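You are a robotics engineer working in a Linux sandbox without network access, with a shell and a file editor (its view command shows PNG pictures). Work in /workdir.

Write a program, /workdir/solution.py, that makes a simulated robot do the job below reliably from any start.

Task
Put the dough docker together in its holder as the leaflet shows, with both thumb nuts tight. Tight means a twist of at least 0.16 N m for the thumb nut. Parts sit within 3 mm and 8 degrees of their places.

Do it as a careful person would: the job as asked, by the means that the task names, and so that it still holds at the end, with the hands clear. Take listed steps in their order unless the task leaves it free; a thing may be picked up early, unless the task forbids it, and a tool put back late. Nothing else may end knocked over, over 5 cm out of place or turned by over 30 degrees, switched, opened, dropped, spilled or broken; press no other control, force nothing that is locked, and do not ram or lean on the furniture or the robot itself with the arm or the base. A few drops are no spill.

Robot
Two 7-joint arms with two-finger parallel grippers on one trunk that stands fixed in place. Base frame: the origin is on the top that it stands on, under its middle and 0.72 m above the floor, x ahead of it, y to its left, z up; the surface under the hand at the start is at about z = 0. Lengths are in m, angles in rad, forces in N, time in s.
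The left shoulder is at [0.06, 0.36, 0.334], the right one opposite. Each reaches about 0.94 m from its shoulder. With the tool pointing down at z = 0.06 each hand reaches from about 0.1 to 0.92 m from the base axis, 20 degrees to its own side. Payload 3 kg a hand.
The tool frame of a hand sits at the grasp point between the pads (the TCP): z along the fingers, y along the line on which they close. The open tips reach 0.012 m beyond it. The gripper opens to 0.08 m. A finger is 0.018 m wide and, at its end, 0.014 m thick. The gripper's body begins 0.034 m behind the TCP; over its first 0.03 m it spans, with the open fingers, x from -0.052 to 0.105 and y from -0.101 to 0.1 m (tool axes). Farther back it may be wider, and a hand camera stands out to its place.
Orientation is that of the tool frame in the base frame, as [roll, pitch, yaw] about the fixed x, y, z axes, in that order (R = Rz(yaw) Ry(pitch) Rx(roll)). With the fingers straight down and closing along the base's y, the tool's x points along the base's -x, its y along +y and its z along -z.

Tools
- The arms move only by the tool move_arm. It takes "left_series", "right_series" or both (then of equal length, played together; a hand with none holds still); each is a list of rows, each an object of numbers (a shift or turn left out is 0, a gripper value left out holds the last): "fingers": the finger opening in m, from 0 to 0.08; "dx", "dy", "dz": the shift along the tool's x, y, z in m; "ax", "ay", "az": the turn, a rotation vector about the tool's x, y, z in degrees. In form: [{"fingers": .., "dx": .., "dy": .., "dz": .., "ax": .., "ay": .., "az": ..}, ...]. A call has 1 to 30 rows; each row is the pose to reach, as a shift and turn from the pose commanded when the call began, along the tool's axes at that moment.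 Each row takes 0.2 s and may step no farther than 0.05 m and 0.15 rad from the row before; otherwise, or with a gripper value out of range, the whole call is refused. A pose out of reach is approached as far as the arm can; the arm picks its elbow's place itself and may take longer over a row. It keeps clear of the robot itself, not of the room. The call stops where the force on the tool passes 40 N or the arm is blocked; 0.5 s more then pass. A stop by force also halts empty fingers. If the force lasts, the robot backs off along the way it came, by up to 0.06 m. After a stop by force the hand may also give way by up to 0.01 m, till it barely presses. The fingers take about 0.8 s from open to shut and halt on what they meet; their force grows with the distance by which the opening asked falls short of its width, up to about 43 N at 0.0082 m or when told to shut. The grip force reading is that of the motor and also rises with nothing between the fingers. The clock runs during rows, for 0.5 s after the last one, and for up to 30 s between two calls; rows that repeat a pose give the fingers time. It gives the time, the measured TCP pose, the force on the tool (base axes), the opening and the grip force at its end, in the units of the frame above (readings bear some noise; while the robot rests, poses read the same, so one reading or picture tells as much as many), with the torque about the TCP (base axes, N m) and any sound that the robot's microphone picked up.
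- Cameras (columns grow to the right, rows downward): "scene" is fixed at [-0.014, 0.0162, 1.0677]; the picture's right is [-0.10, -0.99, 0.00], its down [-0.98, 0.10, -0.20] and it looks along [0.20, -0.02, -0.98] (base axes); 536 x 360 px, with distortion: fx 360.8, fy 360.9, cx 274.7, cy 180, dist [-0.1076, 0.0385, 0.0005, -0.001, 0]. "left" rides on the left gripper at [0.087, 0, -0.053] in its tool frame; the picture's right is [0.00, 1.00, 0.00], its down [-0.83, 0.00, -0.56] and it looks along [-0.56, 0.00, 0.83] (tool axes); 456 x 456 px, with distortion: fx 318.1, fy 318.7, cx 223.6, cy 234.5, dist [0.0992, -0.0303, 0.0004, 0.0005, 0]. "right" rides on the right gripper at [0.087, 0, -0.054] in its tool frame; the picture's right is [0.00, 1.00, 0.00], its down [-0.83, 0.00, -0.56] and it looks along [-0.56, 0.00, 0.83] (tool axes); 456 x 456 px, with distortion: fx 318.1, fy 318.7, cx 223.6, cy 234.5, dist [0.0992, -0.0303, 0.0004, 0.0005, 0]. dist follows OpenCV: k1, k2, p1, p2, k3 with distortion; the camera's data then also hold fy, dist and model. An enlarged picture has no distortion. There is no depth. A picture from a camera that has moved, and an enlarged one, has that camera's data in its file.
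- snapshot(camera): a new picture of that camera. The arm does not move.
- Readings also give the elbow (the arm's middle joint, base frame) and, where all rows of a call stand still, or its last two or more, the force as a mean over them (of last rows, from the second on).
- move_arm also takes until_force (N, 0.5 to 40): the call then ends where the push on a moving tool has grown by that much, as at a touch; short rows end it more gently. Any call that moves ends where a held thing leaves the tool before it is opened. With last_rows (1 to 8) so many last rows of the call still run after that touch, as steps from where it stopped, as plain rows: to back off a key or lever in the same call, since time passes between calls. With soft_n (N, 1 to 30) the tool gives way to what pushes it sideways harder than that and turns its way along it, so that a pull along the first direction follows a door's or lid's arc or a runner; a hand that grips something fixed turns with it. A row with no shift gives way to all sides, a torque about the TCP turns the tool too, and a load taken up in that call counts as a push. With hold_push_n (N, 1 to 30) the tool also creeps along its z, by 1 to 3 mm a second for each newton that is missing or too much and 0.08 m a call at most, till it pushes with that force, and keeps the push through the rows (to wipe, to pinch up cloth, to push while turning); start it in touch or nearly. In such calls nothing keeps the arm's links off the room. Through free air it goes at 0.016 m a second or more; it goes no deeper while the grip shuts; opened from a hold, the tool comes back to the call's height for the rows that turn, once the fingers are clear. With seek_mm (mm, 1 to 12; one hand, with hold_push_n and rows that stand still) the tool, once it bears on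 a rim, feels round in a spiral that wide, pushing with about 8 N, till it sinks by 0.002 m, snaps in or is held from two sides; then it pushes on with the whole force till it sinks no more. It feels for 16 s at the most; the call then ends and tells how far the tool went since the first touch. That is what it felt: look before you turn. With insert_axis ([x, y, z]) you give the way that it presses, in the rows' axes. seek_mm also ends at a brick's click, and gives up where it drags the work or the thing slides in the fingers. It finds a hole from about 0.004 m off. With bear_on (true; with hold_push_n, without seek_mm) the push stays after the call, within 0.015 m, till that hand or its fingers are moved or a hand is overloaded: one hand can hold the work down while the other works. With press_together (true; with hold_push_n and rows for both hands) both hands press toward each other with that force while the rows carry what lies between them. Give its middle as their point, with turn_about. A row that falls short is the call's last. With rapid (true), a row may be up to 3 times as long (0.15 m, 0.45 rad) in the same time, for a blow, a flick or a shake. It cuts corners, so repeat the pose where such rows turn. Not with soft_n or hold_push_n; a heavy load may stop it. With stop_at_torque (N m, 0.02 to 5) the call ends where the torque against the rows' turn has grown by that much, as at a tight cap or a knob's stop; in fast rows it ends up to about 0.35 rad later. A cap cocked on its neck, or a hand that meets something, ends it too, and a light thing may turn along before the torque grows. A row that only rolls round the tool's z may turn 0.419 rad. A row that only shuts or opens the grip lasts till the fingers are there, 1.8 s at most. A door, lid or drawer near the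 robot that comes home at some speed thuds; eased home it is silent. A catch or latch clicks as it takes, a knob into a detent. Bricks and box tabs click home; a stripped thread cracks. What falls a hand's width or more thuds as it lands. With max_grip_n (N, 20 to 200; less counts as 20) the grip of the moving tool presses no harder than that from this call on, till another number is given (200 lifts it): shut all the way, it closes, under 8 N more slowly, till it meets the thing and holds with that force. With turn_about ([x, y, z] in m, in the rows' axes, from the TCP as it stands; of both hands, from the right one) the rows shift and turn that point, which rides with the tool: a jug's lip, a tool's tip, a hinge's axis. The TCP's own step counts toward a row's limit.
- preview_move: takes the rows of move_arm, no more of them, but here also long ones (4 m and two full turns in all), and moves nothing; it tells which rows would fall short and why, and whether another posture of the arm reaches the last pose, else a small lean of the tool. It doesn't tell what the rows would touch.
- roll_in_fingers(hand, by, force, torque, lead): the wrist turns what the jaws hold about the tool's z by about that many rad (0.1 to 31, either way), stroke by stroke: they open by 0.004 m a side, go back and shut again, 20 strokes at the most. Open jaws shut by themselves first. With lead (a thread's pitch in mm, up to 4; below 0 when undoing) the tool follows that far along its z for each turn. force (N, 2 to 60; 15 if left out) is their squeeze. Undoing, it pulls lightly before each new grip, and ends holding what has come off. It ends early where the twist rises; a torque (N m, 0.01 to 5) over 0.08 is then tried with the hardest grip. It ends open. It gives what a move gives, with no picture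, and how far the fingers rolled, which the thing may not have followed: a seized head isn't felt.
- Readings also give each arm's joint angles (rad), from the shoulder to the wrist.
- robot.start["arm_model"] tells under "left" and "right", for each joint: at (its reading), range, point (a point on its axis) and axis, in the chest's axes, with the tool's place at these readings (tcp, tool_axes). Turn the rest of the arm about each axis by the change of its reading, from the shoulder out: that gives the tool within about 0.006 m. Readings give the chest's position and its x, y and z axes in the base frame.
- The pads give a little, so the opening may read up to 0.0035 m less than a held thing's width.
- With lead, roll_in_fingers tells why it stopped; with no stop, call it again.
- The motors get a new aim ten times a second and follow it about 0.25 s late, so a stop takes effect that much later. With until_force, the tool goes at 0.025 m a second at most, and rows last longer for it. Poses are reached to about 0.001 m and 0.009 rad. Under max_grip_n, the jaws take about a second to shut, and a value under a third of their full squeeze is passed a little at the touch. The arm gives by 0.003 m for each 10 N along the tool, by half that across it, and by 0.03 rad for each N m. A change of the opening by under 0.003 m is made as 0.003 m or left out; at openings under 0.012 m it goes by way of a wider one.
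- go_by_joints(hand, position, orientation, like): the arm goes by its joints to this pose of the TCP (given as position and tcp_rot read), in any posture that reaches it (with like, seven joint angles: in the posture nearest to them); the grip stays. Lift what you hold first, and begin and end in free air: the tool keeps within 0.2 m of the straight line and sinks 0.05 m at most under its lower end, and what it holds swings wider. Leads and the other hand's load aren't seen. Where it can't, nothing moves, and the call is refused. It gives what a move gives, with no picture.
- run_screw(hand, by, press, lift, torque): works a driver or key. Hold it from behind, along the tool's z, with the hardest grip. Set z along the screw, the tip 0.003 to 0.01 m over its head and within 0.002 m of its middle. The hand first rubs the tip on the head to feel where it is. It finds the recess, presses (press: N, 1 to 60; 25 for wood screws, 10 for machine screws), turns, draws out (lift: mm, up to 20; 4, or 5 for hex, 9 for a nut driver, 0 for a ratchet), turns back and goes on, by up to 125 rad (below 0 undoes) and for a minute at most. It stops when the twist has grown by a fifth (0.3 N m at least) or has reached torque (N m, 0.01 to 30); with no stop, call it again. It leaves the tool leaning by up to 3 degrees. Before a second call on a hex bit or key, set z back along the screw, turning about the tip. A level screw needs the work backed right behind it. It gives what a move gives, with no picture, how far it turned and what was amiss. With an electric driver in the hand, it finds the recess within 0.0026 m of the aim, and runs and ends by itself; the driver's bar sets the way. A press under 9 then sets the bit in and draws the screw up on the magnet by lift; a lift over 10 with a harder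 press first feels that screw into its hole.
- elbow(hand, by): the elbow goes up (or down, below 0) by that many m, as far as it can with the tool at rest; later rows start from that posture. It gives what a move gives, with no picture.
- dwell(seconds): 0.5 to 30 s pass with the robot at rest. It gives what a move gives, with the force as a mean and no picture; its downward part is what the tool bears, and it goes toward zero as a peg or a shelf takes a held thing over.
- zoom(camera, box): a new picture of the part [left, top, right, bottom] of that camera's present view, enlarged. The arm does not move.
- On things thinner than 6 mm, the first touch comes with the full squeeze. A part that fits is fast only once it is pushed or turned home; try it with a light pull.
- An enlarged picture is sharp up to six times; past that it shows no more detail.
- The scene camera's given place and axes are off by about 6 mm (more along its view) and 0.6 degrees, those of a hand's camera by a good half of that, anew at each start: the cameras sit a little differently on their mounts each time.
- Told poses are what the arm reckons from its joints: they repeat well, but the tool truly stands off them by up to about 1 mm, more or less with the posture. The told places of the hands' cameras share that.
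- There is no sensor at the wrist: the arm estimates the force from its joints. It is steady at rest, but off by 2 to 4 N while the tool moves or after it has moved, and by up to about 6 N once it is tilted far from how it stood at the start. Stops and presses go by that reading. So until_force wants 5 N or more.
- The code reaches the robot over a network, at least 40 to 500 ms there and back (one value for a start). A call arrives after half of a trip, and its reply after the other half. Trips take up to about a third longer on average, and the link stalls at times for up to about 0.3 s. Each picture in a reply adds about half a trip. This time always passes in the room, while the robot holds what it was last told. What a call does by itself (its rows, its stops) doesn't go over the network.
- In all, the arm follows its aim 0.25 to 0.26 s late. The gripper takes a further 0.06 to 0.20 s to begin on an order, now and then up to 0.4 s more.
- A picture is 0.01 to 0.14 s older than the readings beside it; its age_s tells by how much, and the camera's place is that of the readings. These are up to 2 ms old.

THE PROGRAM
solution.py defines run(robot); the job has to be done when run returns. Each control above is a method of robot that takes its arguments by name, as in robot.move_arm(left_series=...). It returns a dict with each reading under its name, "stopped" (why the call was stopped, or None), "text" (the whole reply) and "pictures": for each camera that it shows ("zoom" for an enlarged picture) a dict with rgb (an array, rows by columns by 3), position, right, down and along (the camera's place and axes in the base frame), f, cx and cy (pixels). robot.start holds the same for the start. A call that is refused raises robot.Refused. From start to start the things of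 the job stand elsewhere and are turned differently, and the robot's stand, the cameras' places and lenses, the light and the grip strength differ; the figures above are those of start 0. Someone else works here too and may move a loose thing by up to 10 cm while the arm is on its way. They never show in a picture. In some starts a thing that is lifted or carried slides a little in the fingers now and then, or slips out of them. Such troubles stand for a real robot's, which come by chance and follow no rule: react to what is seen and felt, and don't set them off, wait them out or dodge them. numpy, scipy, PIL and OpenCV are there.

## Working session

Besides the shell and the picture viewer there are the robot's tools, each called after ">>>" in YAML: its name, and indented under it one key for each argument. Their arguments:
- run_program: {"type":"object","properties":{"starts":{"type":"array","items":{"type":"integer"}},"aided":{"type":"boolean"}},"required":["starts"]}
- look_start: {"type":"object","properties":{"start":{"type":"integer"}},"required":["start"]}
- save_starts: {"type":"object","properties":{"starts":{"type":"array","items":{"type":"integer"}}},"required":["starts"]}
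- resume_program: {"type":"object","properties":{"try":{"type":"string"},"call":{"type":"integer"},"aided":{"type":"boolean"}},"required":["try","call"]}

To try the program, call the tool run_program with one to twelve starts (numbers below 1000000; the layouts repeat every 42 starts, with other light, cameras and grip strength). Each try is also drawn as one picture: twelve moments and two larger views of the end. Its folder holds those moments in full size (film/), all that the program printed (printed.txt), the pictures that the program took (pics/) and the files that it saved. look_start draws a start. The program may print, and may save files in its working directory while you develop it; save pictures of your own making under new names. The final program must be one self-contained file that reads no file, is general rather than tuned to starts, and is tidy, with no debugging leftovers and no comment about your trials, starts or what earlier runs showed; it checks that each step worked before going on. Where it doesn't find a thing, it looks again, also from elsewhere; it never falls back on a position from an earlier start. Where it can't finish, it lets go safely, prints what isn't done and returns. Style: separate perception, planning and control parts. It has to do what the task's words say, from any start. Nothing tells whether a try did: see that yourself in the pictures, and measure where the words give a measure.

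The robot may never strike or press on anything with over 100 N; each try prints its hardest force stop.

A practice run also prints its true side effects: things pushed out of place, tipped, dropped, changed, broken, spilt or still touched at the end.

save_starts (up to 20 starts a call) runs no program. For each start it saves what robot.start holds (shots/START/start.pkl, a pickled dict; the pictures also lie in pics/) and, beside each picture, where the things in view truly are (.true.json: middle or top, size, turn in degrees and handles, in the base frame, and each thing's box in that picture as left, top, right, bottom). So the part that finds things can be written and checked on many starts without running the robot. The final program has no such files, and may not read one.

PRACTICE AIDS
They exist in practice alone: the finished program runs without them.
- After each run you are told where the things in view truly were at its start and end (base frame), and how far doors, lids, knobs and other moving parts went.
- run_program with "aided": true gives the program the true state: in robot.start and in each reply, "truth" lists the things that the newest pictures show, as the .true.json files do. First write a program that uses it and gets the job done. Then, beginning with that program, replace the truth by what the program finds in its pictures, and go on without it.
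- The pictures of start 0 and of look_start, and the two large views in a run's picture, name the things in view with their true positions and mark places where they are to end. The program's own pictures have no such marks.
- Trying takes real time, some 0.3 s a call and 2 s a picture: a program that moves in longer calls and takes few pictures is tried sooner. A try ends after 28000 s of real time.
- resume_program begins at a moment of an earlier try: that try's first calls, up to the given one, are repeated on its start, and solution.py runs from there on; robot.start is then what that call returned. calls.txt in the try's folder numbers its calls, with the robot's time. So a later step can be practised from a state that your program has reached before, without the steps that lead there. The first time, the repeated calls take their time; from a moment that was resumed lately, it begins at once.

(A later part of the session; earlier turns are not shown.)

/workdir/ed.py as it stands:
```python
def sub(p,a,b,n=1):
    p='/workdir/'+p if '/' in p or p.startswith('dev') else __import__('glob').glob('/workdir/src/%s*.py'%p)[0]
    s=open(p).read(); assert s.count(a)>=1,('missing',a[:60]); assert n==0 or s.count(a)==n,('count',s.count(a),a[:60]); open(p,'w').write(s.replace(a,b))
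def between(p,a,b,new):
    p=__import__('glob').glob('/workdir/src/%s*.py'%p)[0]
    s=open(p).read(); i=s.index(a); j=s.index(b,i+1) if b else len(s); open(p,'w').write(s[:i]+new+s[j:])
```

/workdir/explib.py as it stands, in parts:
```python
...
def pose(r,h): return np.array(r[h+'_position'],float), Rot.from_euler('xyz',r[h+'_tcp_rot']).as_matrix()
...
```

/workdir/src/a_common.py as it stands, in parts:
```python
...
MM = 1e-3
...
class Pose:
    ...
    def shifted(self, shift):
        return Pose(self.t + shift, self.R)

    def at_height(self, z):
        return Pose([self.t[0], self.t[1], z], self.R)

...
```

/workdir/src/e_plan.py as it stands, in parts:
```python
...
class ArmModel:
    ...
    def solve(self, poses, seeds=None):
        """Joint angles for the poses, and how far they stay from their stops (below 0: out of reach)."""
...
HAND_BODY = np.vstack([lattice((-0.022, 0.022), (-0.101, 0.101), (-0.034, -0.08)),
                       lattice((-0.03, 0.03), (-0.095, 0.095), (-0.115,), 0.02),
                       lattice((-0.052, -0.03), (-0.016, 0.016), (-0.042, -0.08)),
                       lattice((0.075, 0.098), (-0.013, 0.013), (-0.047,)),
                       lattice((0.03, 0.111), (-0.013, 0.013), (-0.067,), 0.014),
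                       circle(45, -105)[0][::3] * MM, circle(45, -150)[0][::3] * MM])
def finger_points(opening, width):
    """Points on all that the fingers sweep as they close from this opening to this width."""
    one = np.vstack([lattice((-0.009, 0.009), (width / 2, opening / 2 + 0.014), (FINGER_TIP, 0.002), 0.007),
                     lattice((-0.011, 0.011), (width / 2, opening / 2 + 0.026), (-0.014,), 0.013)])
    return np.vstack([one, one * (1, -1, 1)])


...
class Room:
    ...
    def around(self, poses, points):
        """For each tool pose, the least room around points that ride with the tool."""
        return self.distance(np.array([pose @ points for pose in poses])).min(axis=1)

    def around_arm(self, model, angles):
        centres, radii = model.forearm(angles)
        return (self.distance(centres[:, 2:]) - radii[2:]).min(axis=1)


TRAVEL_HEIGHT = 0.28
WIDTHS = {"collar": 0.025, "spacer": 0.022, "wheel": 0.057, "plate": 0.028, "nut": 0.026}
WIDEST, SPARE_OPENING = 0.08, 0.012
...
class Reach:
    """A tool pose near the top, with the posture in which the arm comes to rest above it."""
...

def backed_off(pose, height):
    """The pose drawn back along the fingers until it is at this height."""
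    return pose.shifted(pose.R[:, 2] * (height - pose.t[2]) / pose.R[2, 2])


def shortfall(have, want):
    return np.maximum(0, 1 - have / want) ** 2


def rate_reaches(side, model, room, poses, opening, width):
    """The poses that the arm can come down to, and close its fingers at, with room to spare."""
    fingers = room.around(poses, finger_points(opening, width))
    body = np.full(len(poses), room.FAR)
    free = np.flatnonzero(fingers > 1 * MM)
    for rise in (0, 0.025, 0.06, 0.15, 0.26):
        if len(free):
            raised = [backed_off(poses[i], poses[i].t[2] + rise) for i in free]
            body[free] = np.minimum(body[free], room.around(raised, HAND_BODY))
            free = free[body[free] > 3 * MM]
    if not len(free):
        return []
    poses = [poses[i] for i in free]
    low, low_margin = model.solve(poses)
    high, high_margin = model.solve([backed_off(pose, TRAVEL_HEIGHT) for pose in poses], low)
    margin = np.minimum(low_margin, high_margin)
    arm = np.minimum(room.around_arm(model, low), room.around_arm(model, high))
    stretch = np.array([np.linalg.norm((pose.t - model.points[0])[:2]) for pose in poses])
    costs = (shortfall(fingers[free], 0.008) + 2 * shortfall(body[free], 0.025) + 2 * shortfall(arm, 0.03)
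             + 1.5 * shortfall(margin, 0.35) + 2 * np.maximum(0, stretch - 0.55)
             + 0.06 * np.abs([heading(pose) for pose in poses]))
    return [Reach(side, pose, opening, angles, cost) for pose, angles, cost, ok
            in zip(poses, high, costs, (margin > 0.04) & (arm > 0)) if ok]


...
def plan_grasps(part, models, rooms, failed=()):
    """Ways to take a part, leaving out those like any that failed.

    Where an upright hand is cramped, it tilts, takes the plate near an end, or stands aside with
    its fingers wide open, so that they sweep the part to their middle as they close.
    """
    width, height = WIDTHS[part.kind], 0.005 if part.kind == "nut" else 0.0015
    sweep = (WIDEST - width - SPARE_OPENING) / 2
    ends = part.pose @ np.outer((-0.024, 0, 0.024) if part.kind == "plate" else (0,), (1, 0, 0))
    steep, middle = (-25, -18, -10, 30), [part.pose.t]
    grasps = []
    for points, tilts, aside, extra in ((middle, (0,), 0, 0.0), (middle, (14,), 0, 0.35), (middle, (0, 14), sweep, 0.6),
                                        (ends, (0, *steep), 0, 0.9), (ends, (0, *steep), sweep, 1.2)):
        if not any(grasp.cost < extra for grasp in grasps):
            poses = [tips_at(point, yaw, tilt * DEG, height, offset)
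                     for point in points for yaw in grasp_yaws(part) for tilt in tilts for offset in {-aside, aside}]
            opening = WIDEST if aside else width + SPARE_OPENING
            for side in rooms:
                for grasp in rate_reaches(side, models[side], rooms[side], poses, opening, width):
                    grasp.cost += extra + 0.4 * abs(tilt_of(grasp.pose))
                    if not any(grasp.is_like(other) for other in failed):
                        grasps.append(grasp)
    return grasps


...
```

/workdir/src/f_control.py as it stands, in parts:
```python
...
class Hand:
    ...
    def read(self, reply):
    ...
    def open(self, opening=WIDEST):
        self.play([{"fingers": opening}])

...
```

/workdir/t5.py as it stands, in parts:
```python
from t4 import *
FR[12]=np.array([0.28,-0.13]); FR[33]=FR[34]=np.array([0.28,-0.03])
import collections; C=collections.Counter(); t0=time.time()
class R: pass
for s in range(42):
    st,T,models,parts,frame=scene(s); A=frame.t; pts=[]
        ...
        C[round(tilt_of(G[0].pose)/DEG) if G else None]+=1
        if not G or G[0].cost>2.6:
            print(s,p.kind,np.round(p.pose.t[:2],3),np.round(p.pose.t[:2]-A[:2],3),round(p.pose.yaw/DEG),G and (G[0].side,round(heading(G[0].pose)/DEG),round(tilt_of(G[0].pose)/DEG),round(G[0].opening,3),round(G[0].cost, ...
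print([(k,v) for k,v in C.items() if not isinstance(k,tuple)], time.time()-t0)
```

View /workdir/view/m.png

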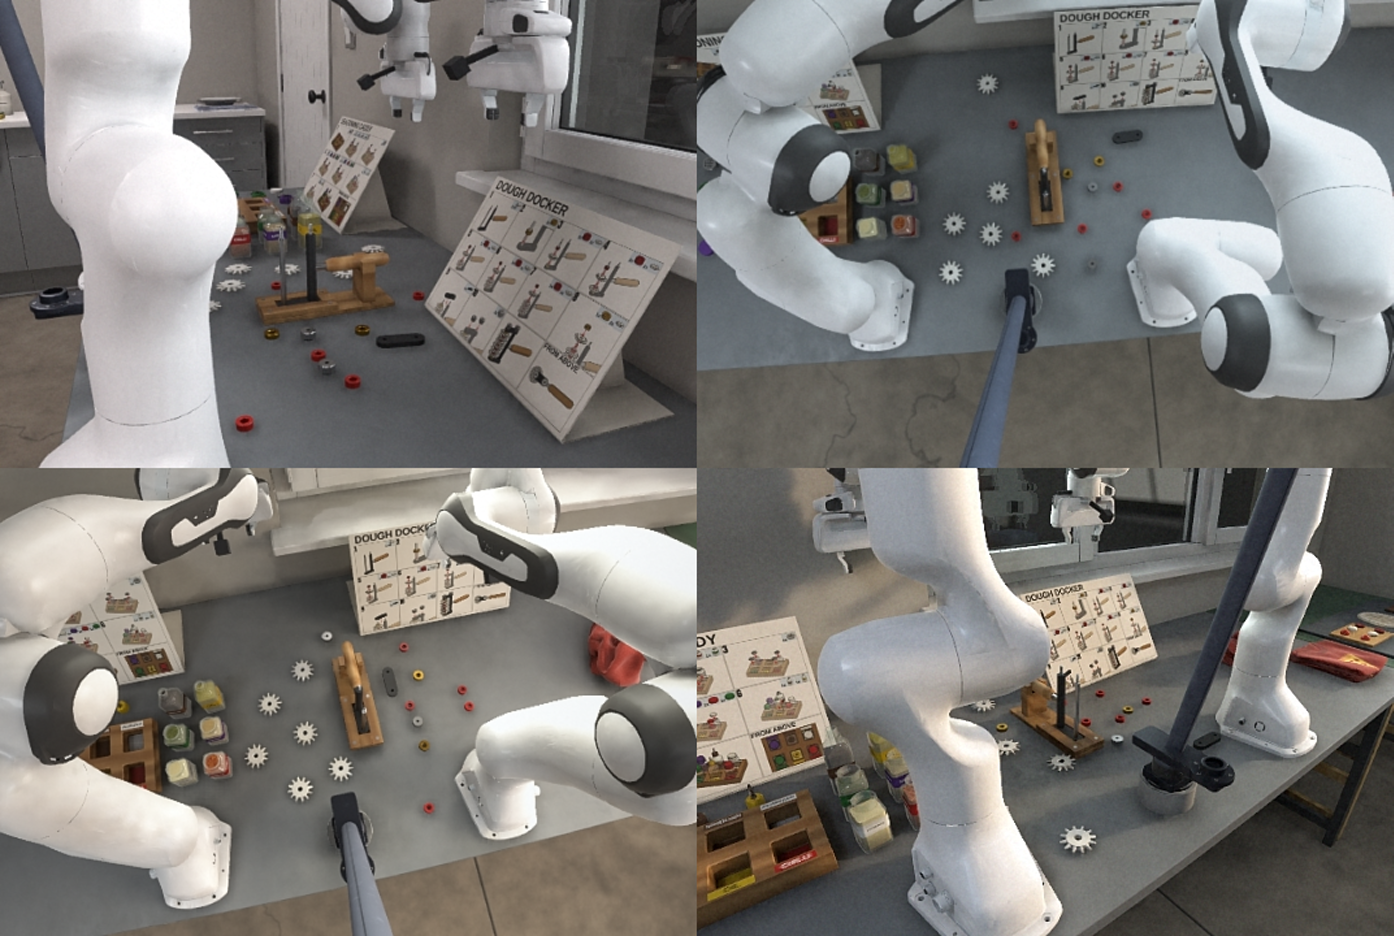

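```bash
cd /workdir; python3 - <<'E'
from ed import *
between('e','def backed_off','def shortfall','''def backed_off(pose, height):
    """The pose drawn back to this height: along the fingers while it is below the bend, then straight up."""
    along = min(height, max(BEND_HEIGHT, pose.t[2]))
    return pose.shifted(pose.R[:, 2] * (along - pose.t[2]) / pose.R[2, 2]).at_height(height)


''')
sub('e','TRAVEL_HEIGHT = 0.28\n','TRAVEL_HEIGHT, BEND_HEIGHT = 0.28, 0.07\n')
sub('e','steep, middle = (-25, -18, -10, 30), [part.pose.t]','steep, middle = (-25, -18, -10, 30, 44), [part.pose.t]')
sub('e','''    for rise in (0, 0.025, 0.06, 0.15, 0.26):
        if len(free):
            raised = [backed_off(poses[i], poses[i].t[2] + rise) for i in free]
            body[free] = np.minimum(body[free], room.around(raised, HAND_BODY))
            free = free[body[free] > 3 * MM]
    if not len(free):
        return []
    poses = [poses[i] for i in free]
    low, low_margin = model.solve(poses)
    high, high_margin = model.solve([backed_off(pose, TRAVEL_HEIGHT) for pose in poses], low)
    margin = np.minimum(low_margin, high_margin)
    arm = np.minimum(room.around_arm(model, low), room.around_arm(model, high))
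''','''    for rise in (0, 0.025, 0.06, 0.11, 0.18, 0.26):
        if len(free):
            raised = [backed_off(poses[i], poses[i].t[2] + rise) for i in free]
            points = np.vstack([HAND_BODY, finger_points(opening, opening)]) if rise > 0.05 else HAND_BODY
            body[free] = np.minimum(body[free], room.around(raised, points))
            free = free[body[free] > 3 * MM]
    if not len(free):
        return []
    poses = [poses[i] for i in free]
    angles, margin = model.solve(poses)
    arm = room.around_arm(model, angles)
    for share in (0.4, 1):
        angles, spare = model.solve([backed_off(pose, pose.t[2] + share * (TRAVEL_HEIGHT - pose.t[2])) for pose in poses], angles)
        margin, arm = np.minimum(margin, spare), np.minimum(arm, room.around_arm(model, angles))
''')
sub('e','''    return [Reach(side, pose, opening, angles, cost) for pose, angles, cost, ok
            in zip(poses, high, costs, (margin > 0.04) & (arm > 0)) if ok]''','''    return [Reach(side, pose, opening, posture, cost) for pose, posture, cost, ok
            in zip(poses, angles, costs, (margin > 0.04) & (arm > 0)) if ok]''')
s=open('t5.py').read()
s=s.replace("FR[12]=np.array([0.28,-0.13])","FR[12]=np.array([0.28,0.02])").replace("for s in range(42):","for s in (eval(sys.argv[1]) if len(sys.argv)>1 else range(42)):").replace("import collections","import sys,collections").replace("G[0].cost>2.6","G[0].cost>2.3").replace("round(G[0].cost,1))","round(float(G[0].cost),1))")
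open('t5.py','w').write(s)
E
export OMP_NUM_THREADS=1 OPENBLAS_NUM_THREADS=1; (timeout 570 python3 t5.py "range(0,21)" > /tmp/a.txt &  timeout 570 python3 t5.py "range(21,42)" > /tmp/b.txt; wait); cat /tmp/a.txt /tmp/b.txt
```

```text
1 collar [0.221 0.101] [-0.059  0.031] -18 ('right', -15, -18, 0.037, 4.2)
3 wheel [0.065 0.2  ] [-0.165  0.18 ] 93 ('right', 108, -18, 0.08, 3.1)
6 wheel [0.179 0.306] [-0.101  0.236] 95 ('left', -40, 44, 0.069, 2.5)
7 spacer [ 0.062 -0.181] [-0.218 -0.151] -98 ('right', 45, 44, 0.034, 2.4)
12 wheel [0.235 0.315] [-0.045  0.295] -88 ('left', -73, 44, 0.069, 2.5)
12 collar [ 0.239 -0.013] [-0.041 -0.033] 118 []
15 wheel [ 0.173 -0.263] [-0.107 -0.133] 148 ('right', 13, 44, 0.08, 3.3)
16 wheel [ 0.084 -0.06 ] [-0.146  0.02 ] -95 ('left', 10, 30, 0.08, 2.9)
17 nut [0.087 0.001] [-0.193 -0.069] -29 ('right', -135, -25, 0.08, 2.5)
20 spacer [ 0.014 -0.189] [-0.216 -0.109] -93 ('right', 60, 44, 0.08, 2.6)
20 plate [ 0.339 -0.173] [ 0.109 -0.093] 0 []
[(0, 207), (44, 34), (14, 56), (-18, 9), (-25, 11), (30, 11), (-10, 1), (None, 2)] 270.4242265224457
21 plate [ 0.064 -0.211] [-0.166 -0.231] 89 ('right', 89, 30, 0.08, 2.8)
22 spacer [ 0.185 -0.274] [-0.095 -0.244] -150 ('right', 75, 44, 0.08, 2.5)
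30 plate [ 0.436 -0.104] [ 0.156 -0.074] 37 ('left', 37, -25, 0.08, 2.6)
34 spacer [ 0.152 -0.287] [-0.128 -0.257] -3 ('right', 60, 44, 0.08, 3.6)
41 wheel [0.144 0.245] [-0.136  0.175] -32 ('left', -17, 44, 0.069, 2.8)
[(0, 222), (14, 52), (-25, 13), (44, 18), (30, 3), (-18, 9), (-10, 5)] 287.73989486694336
```

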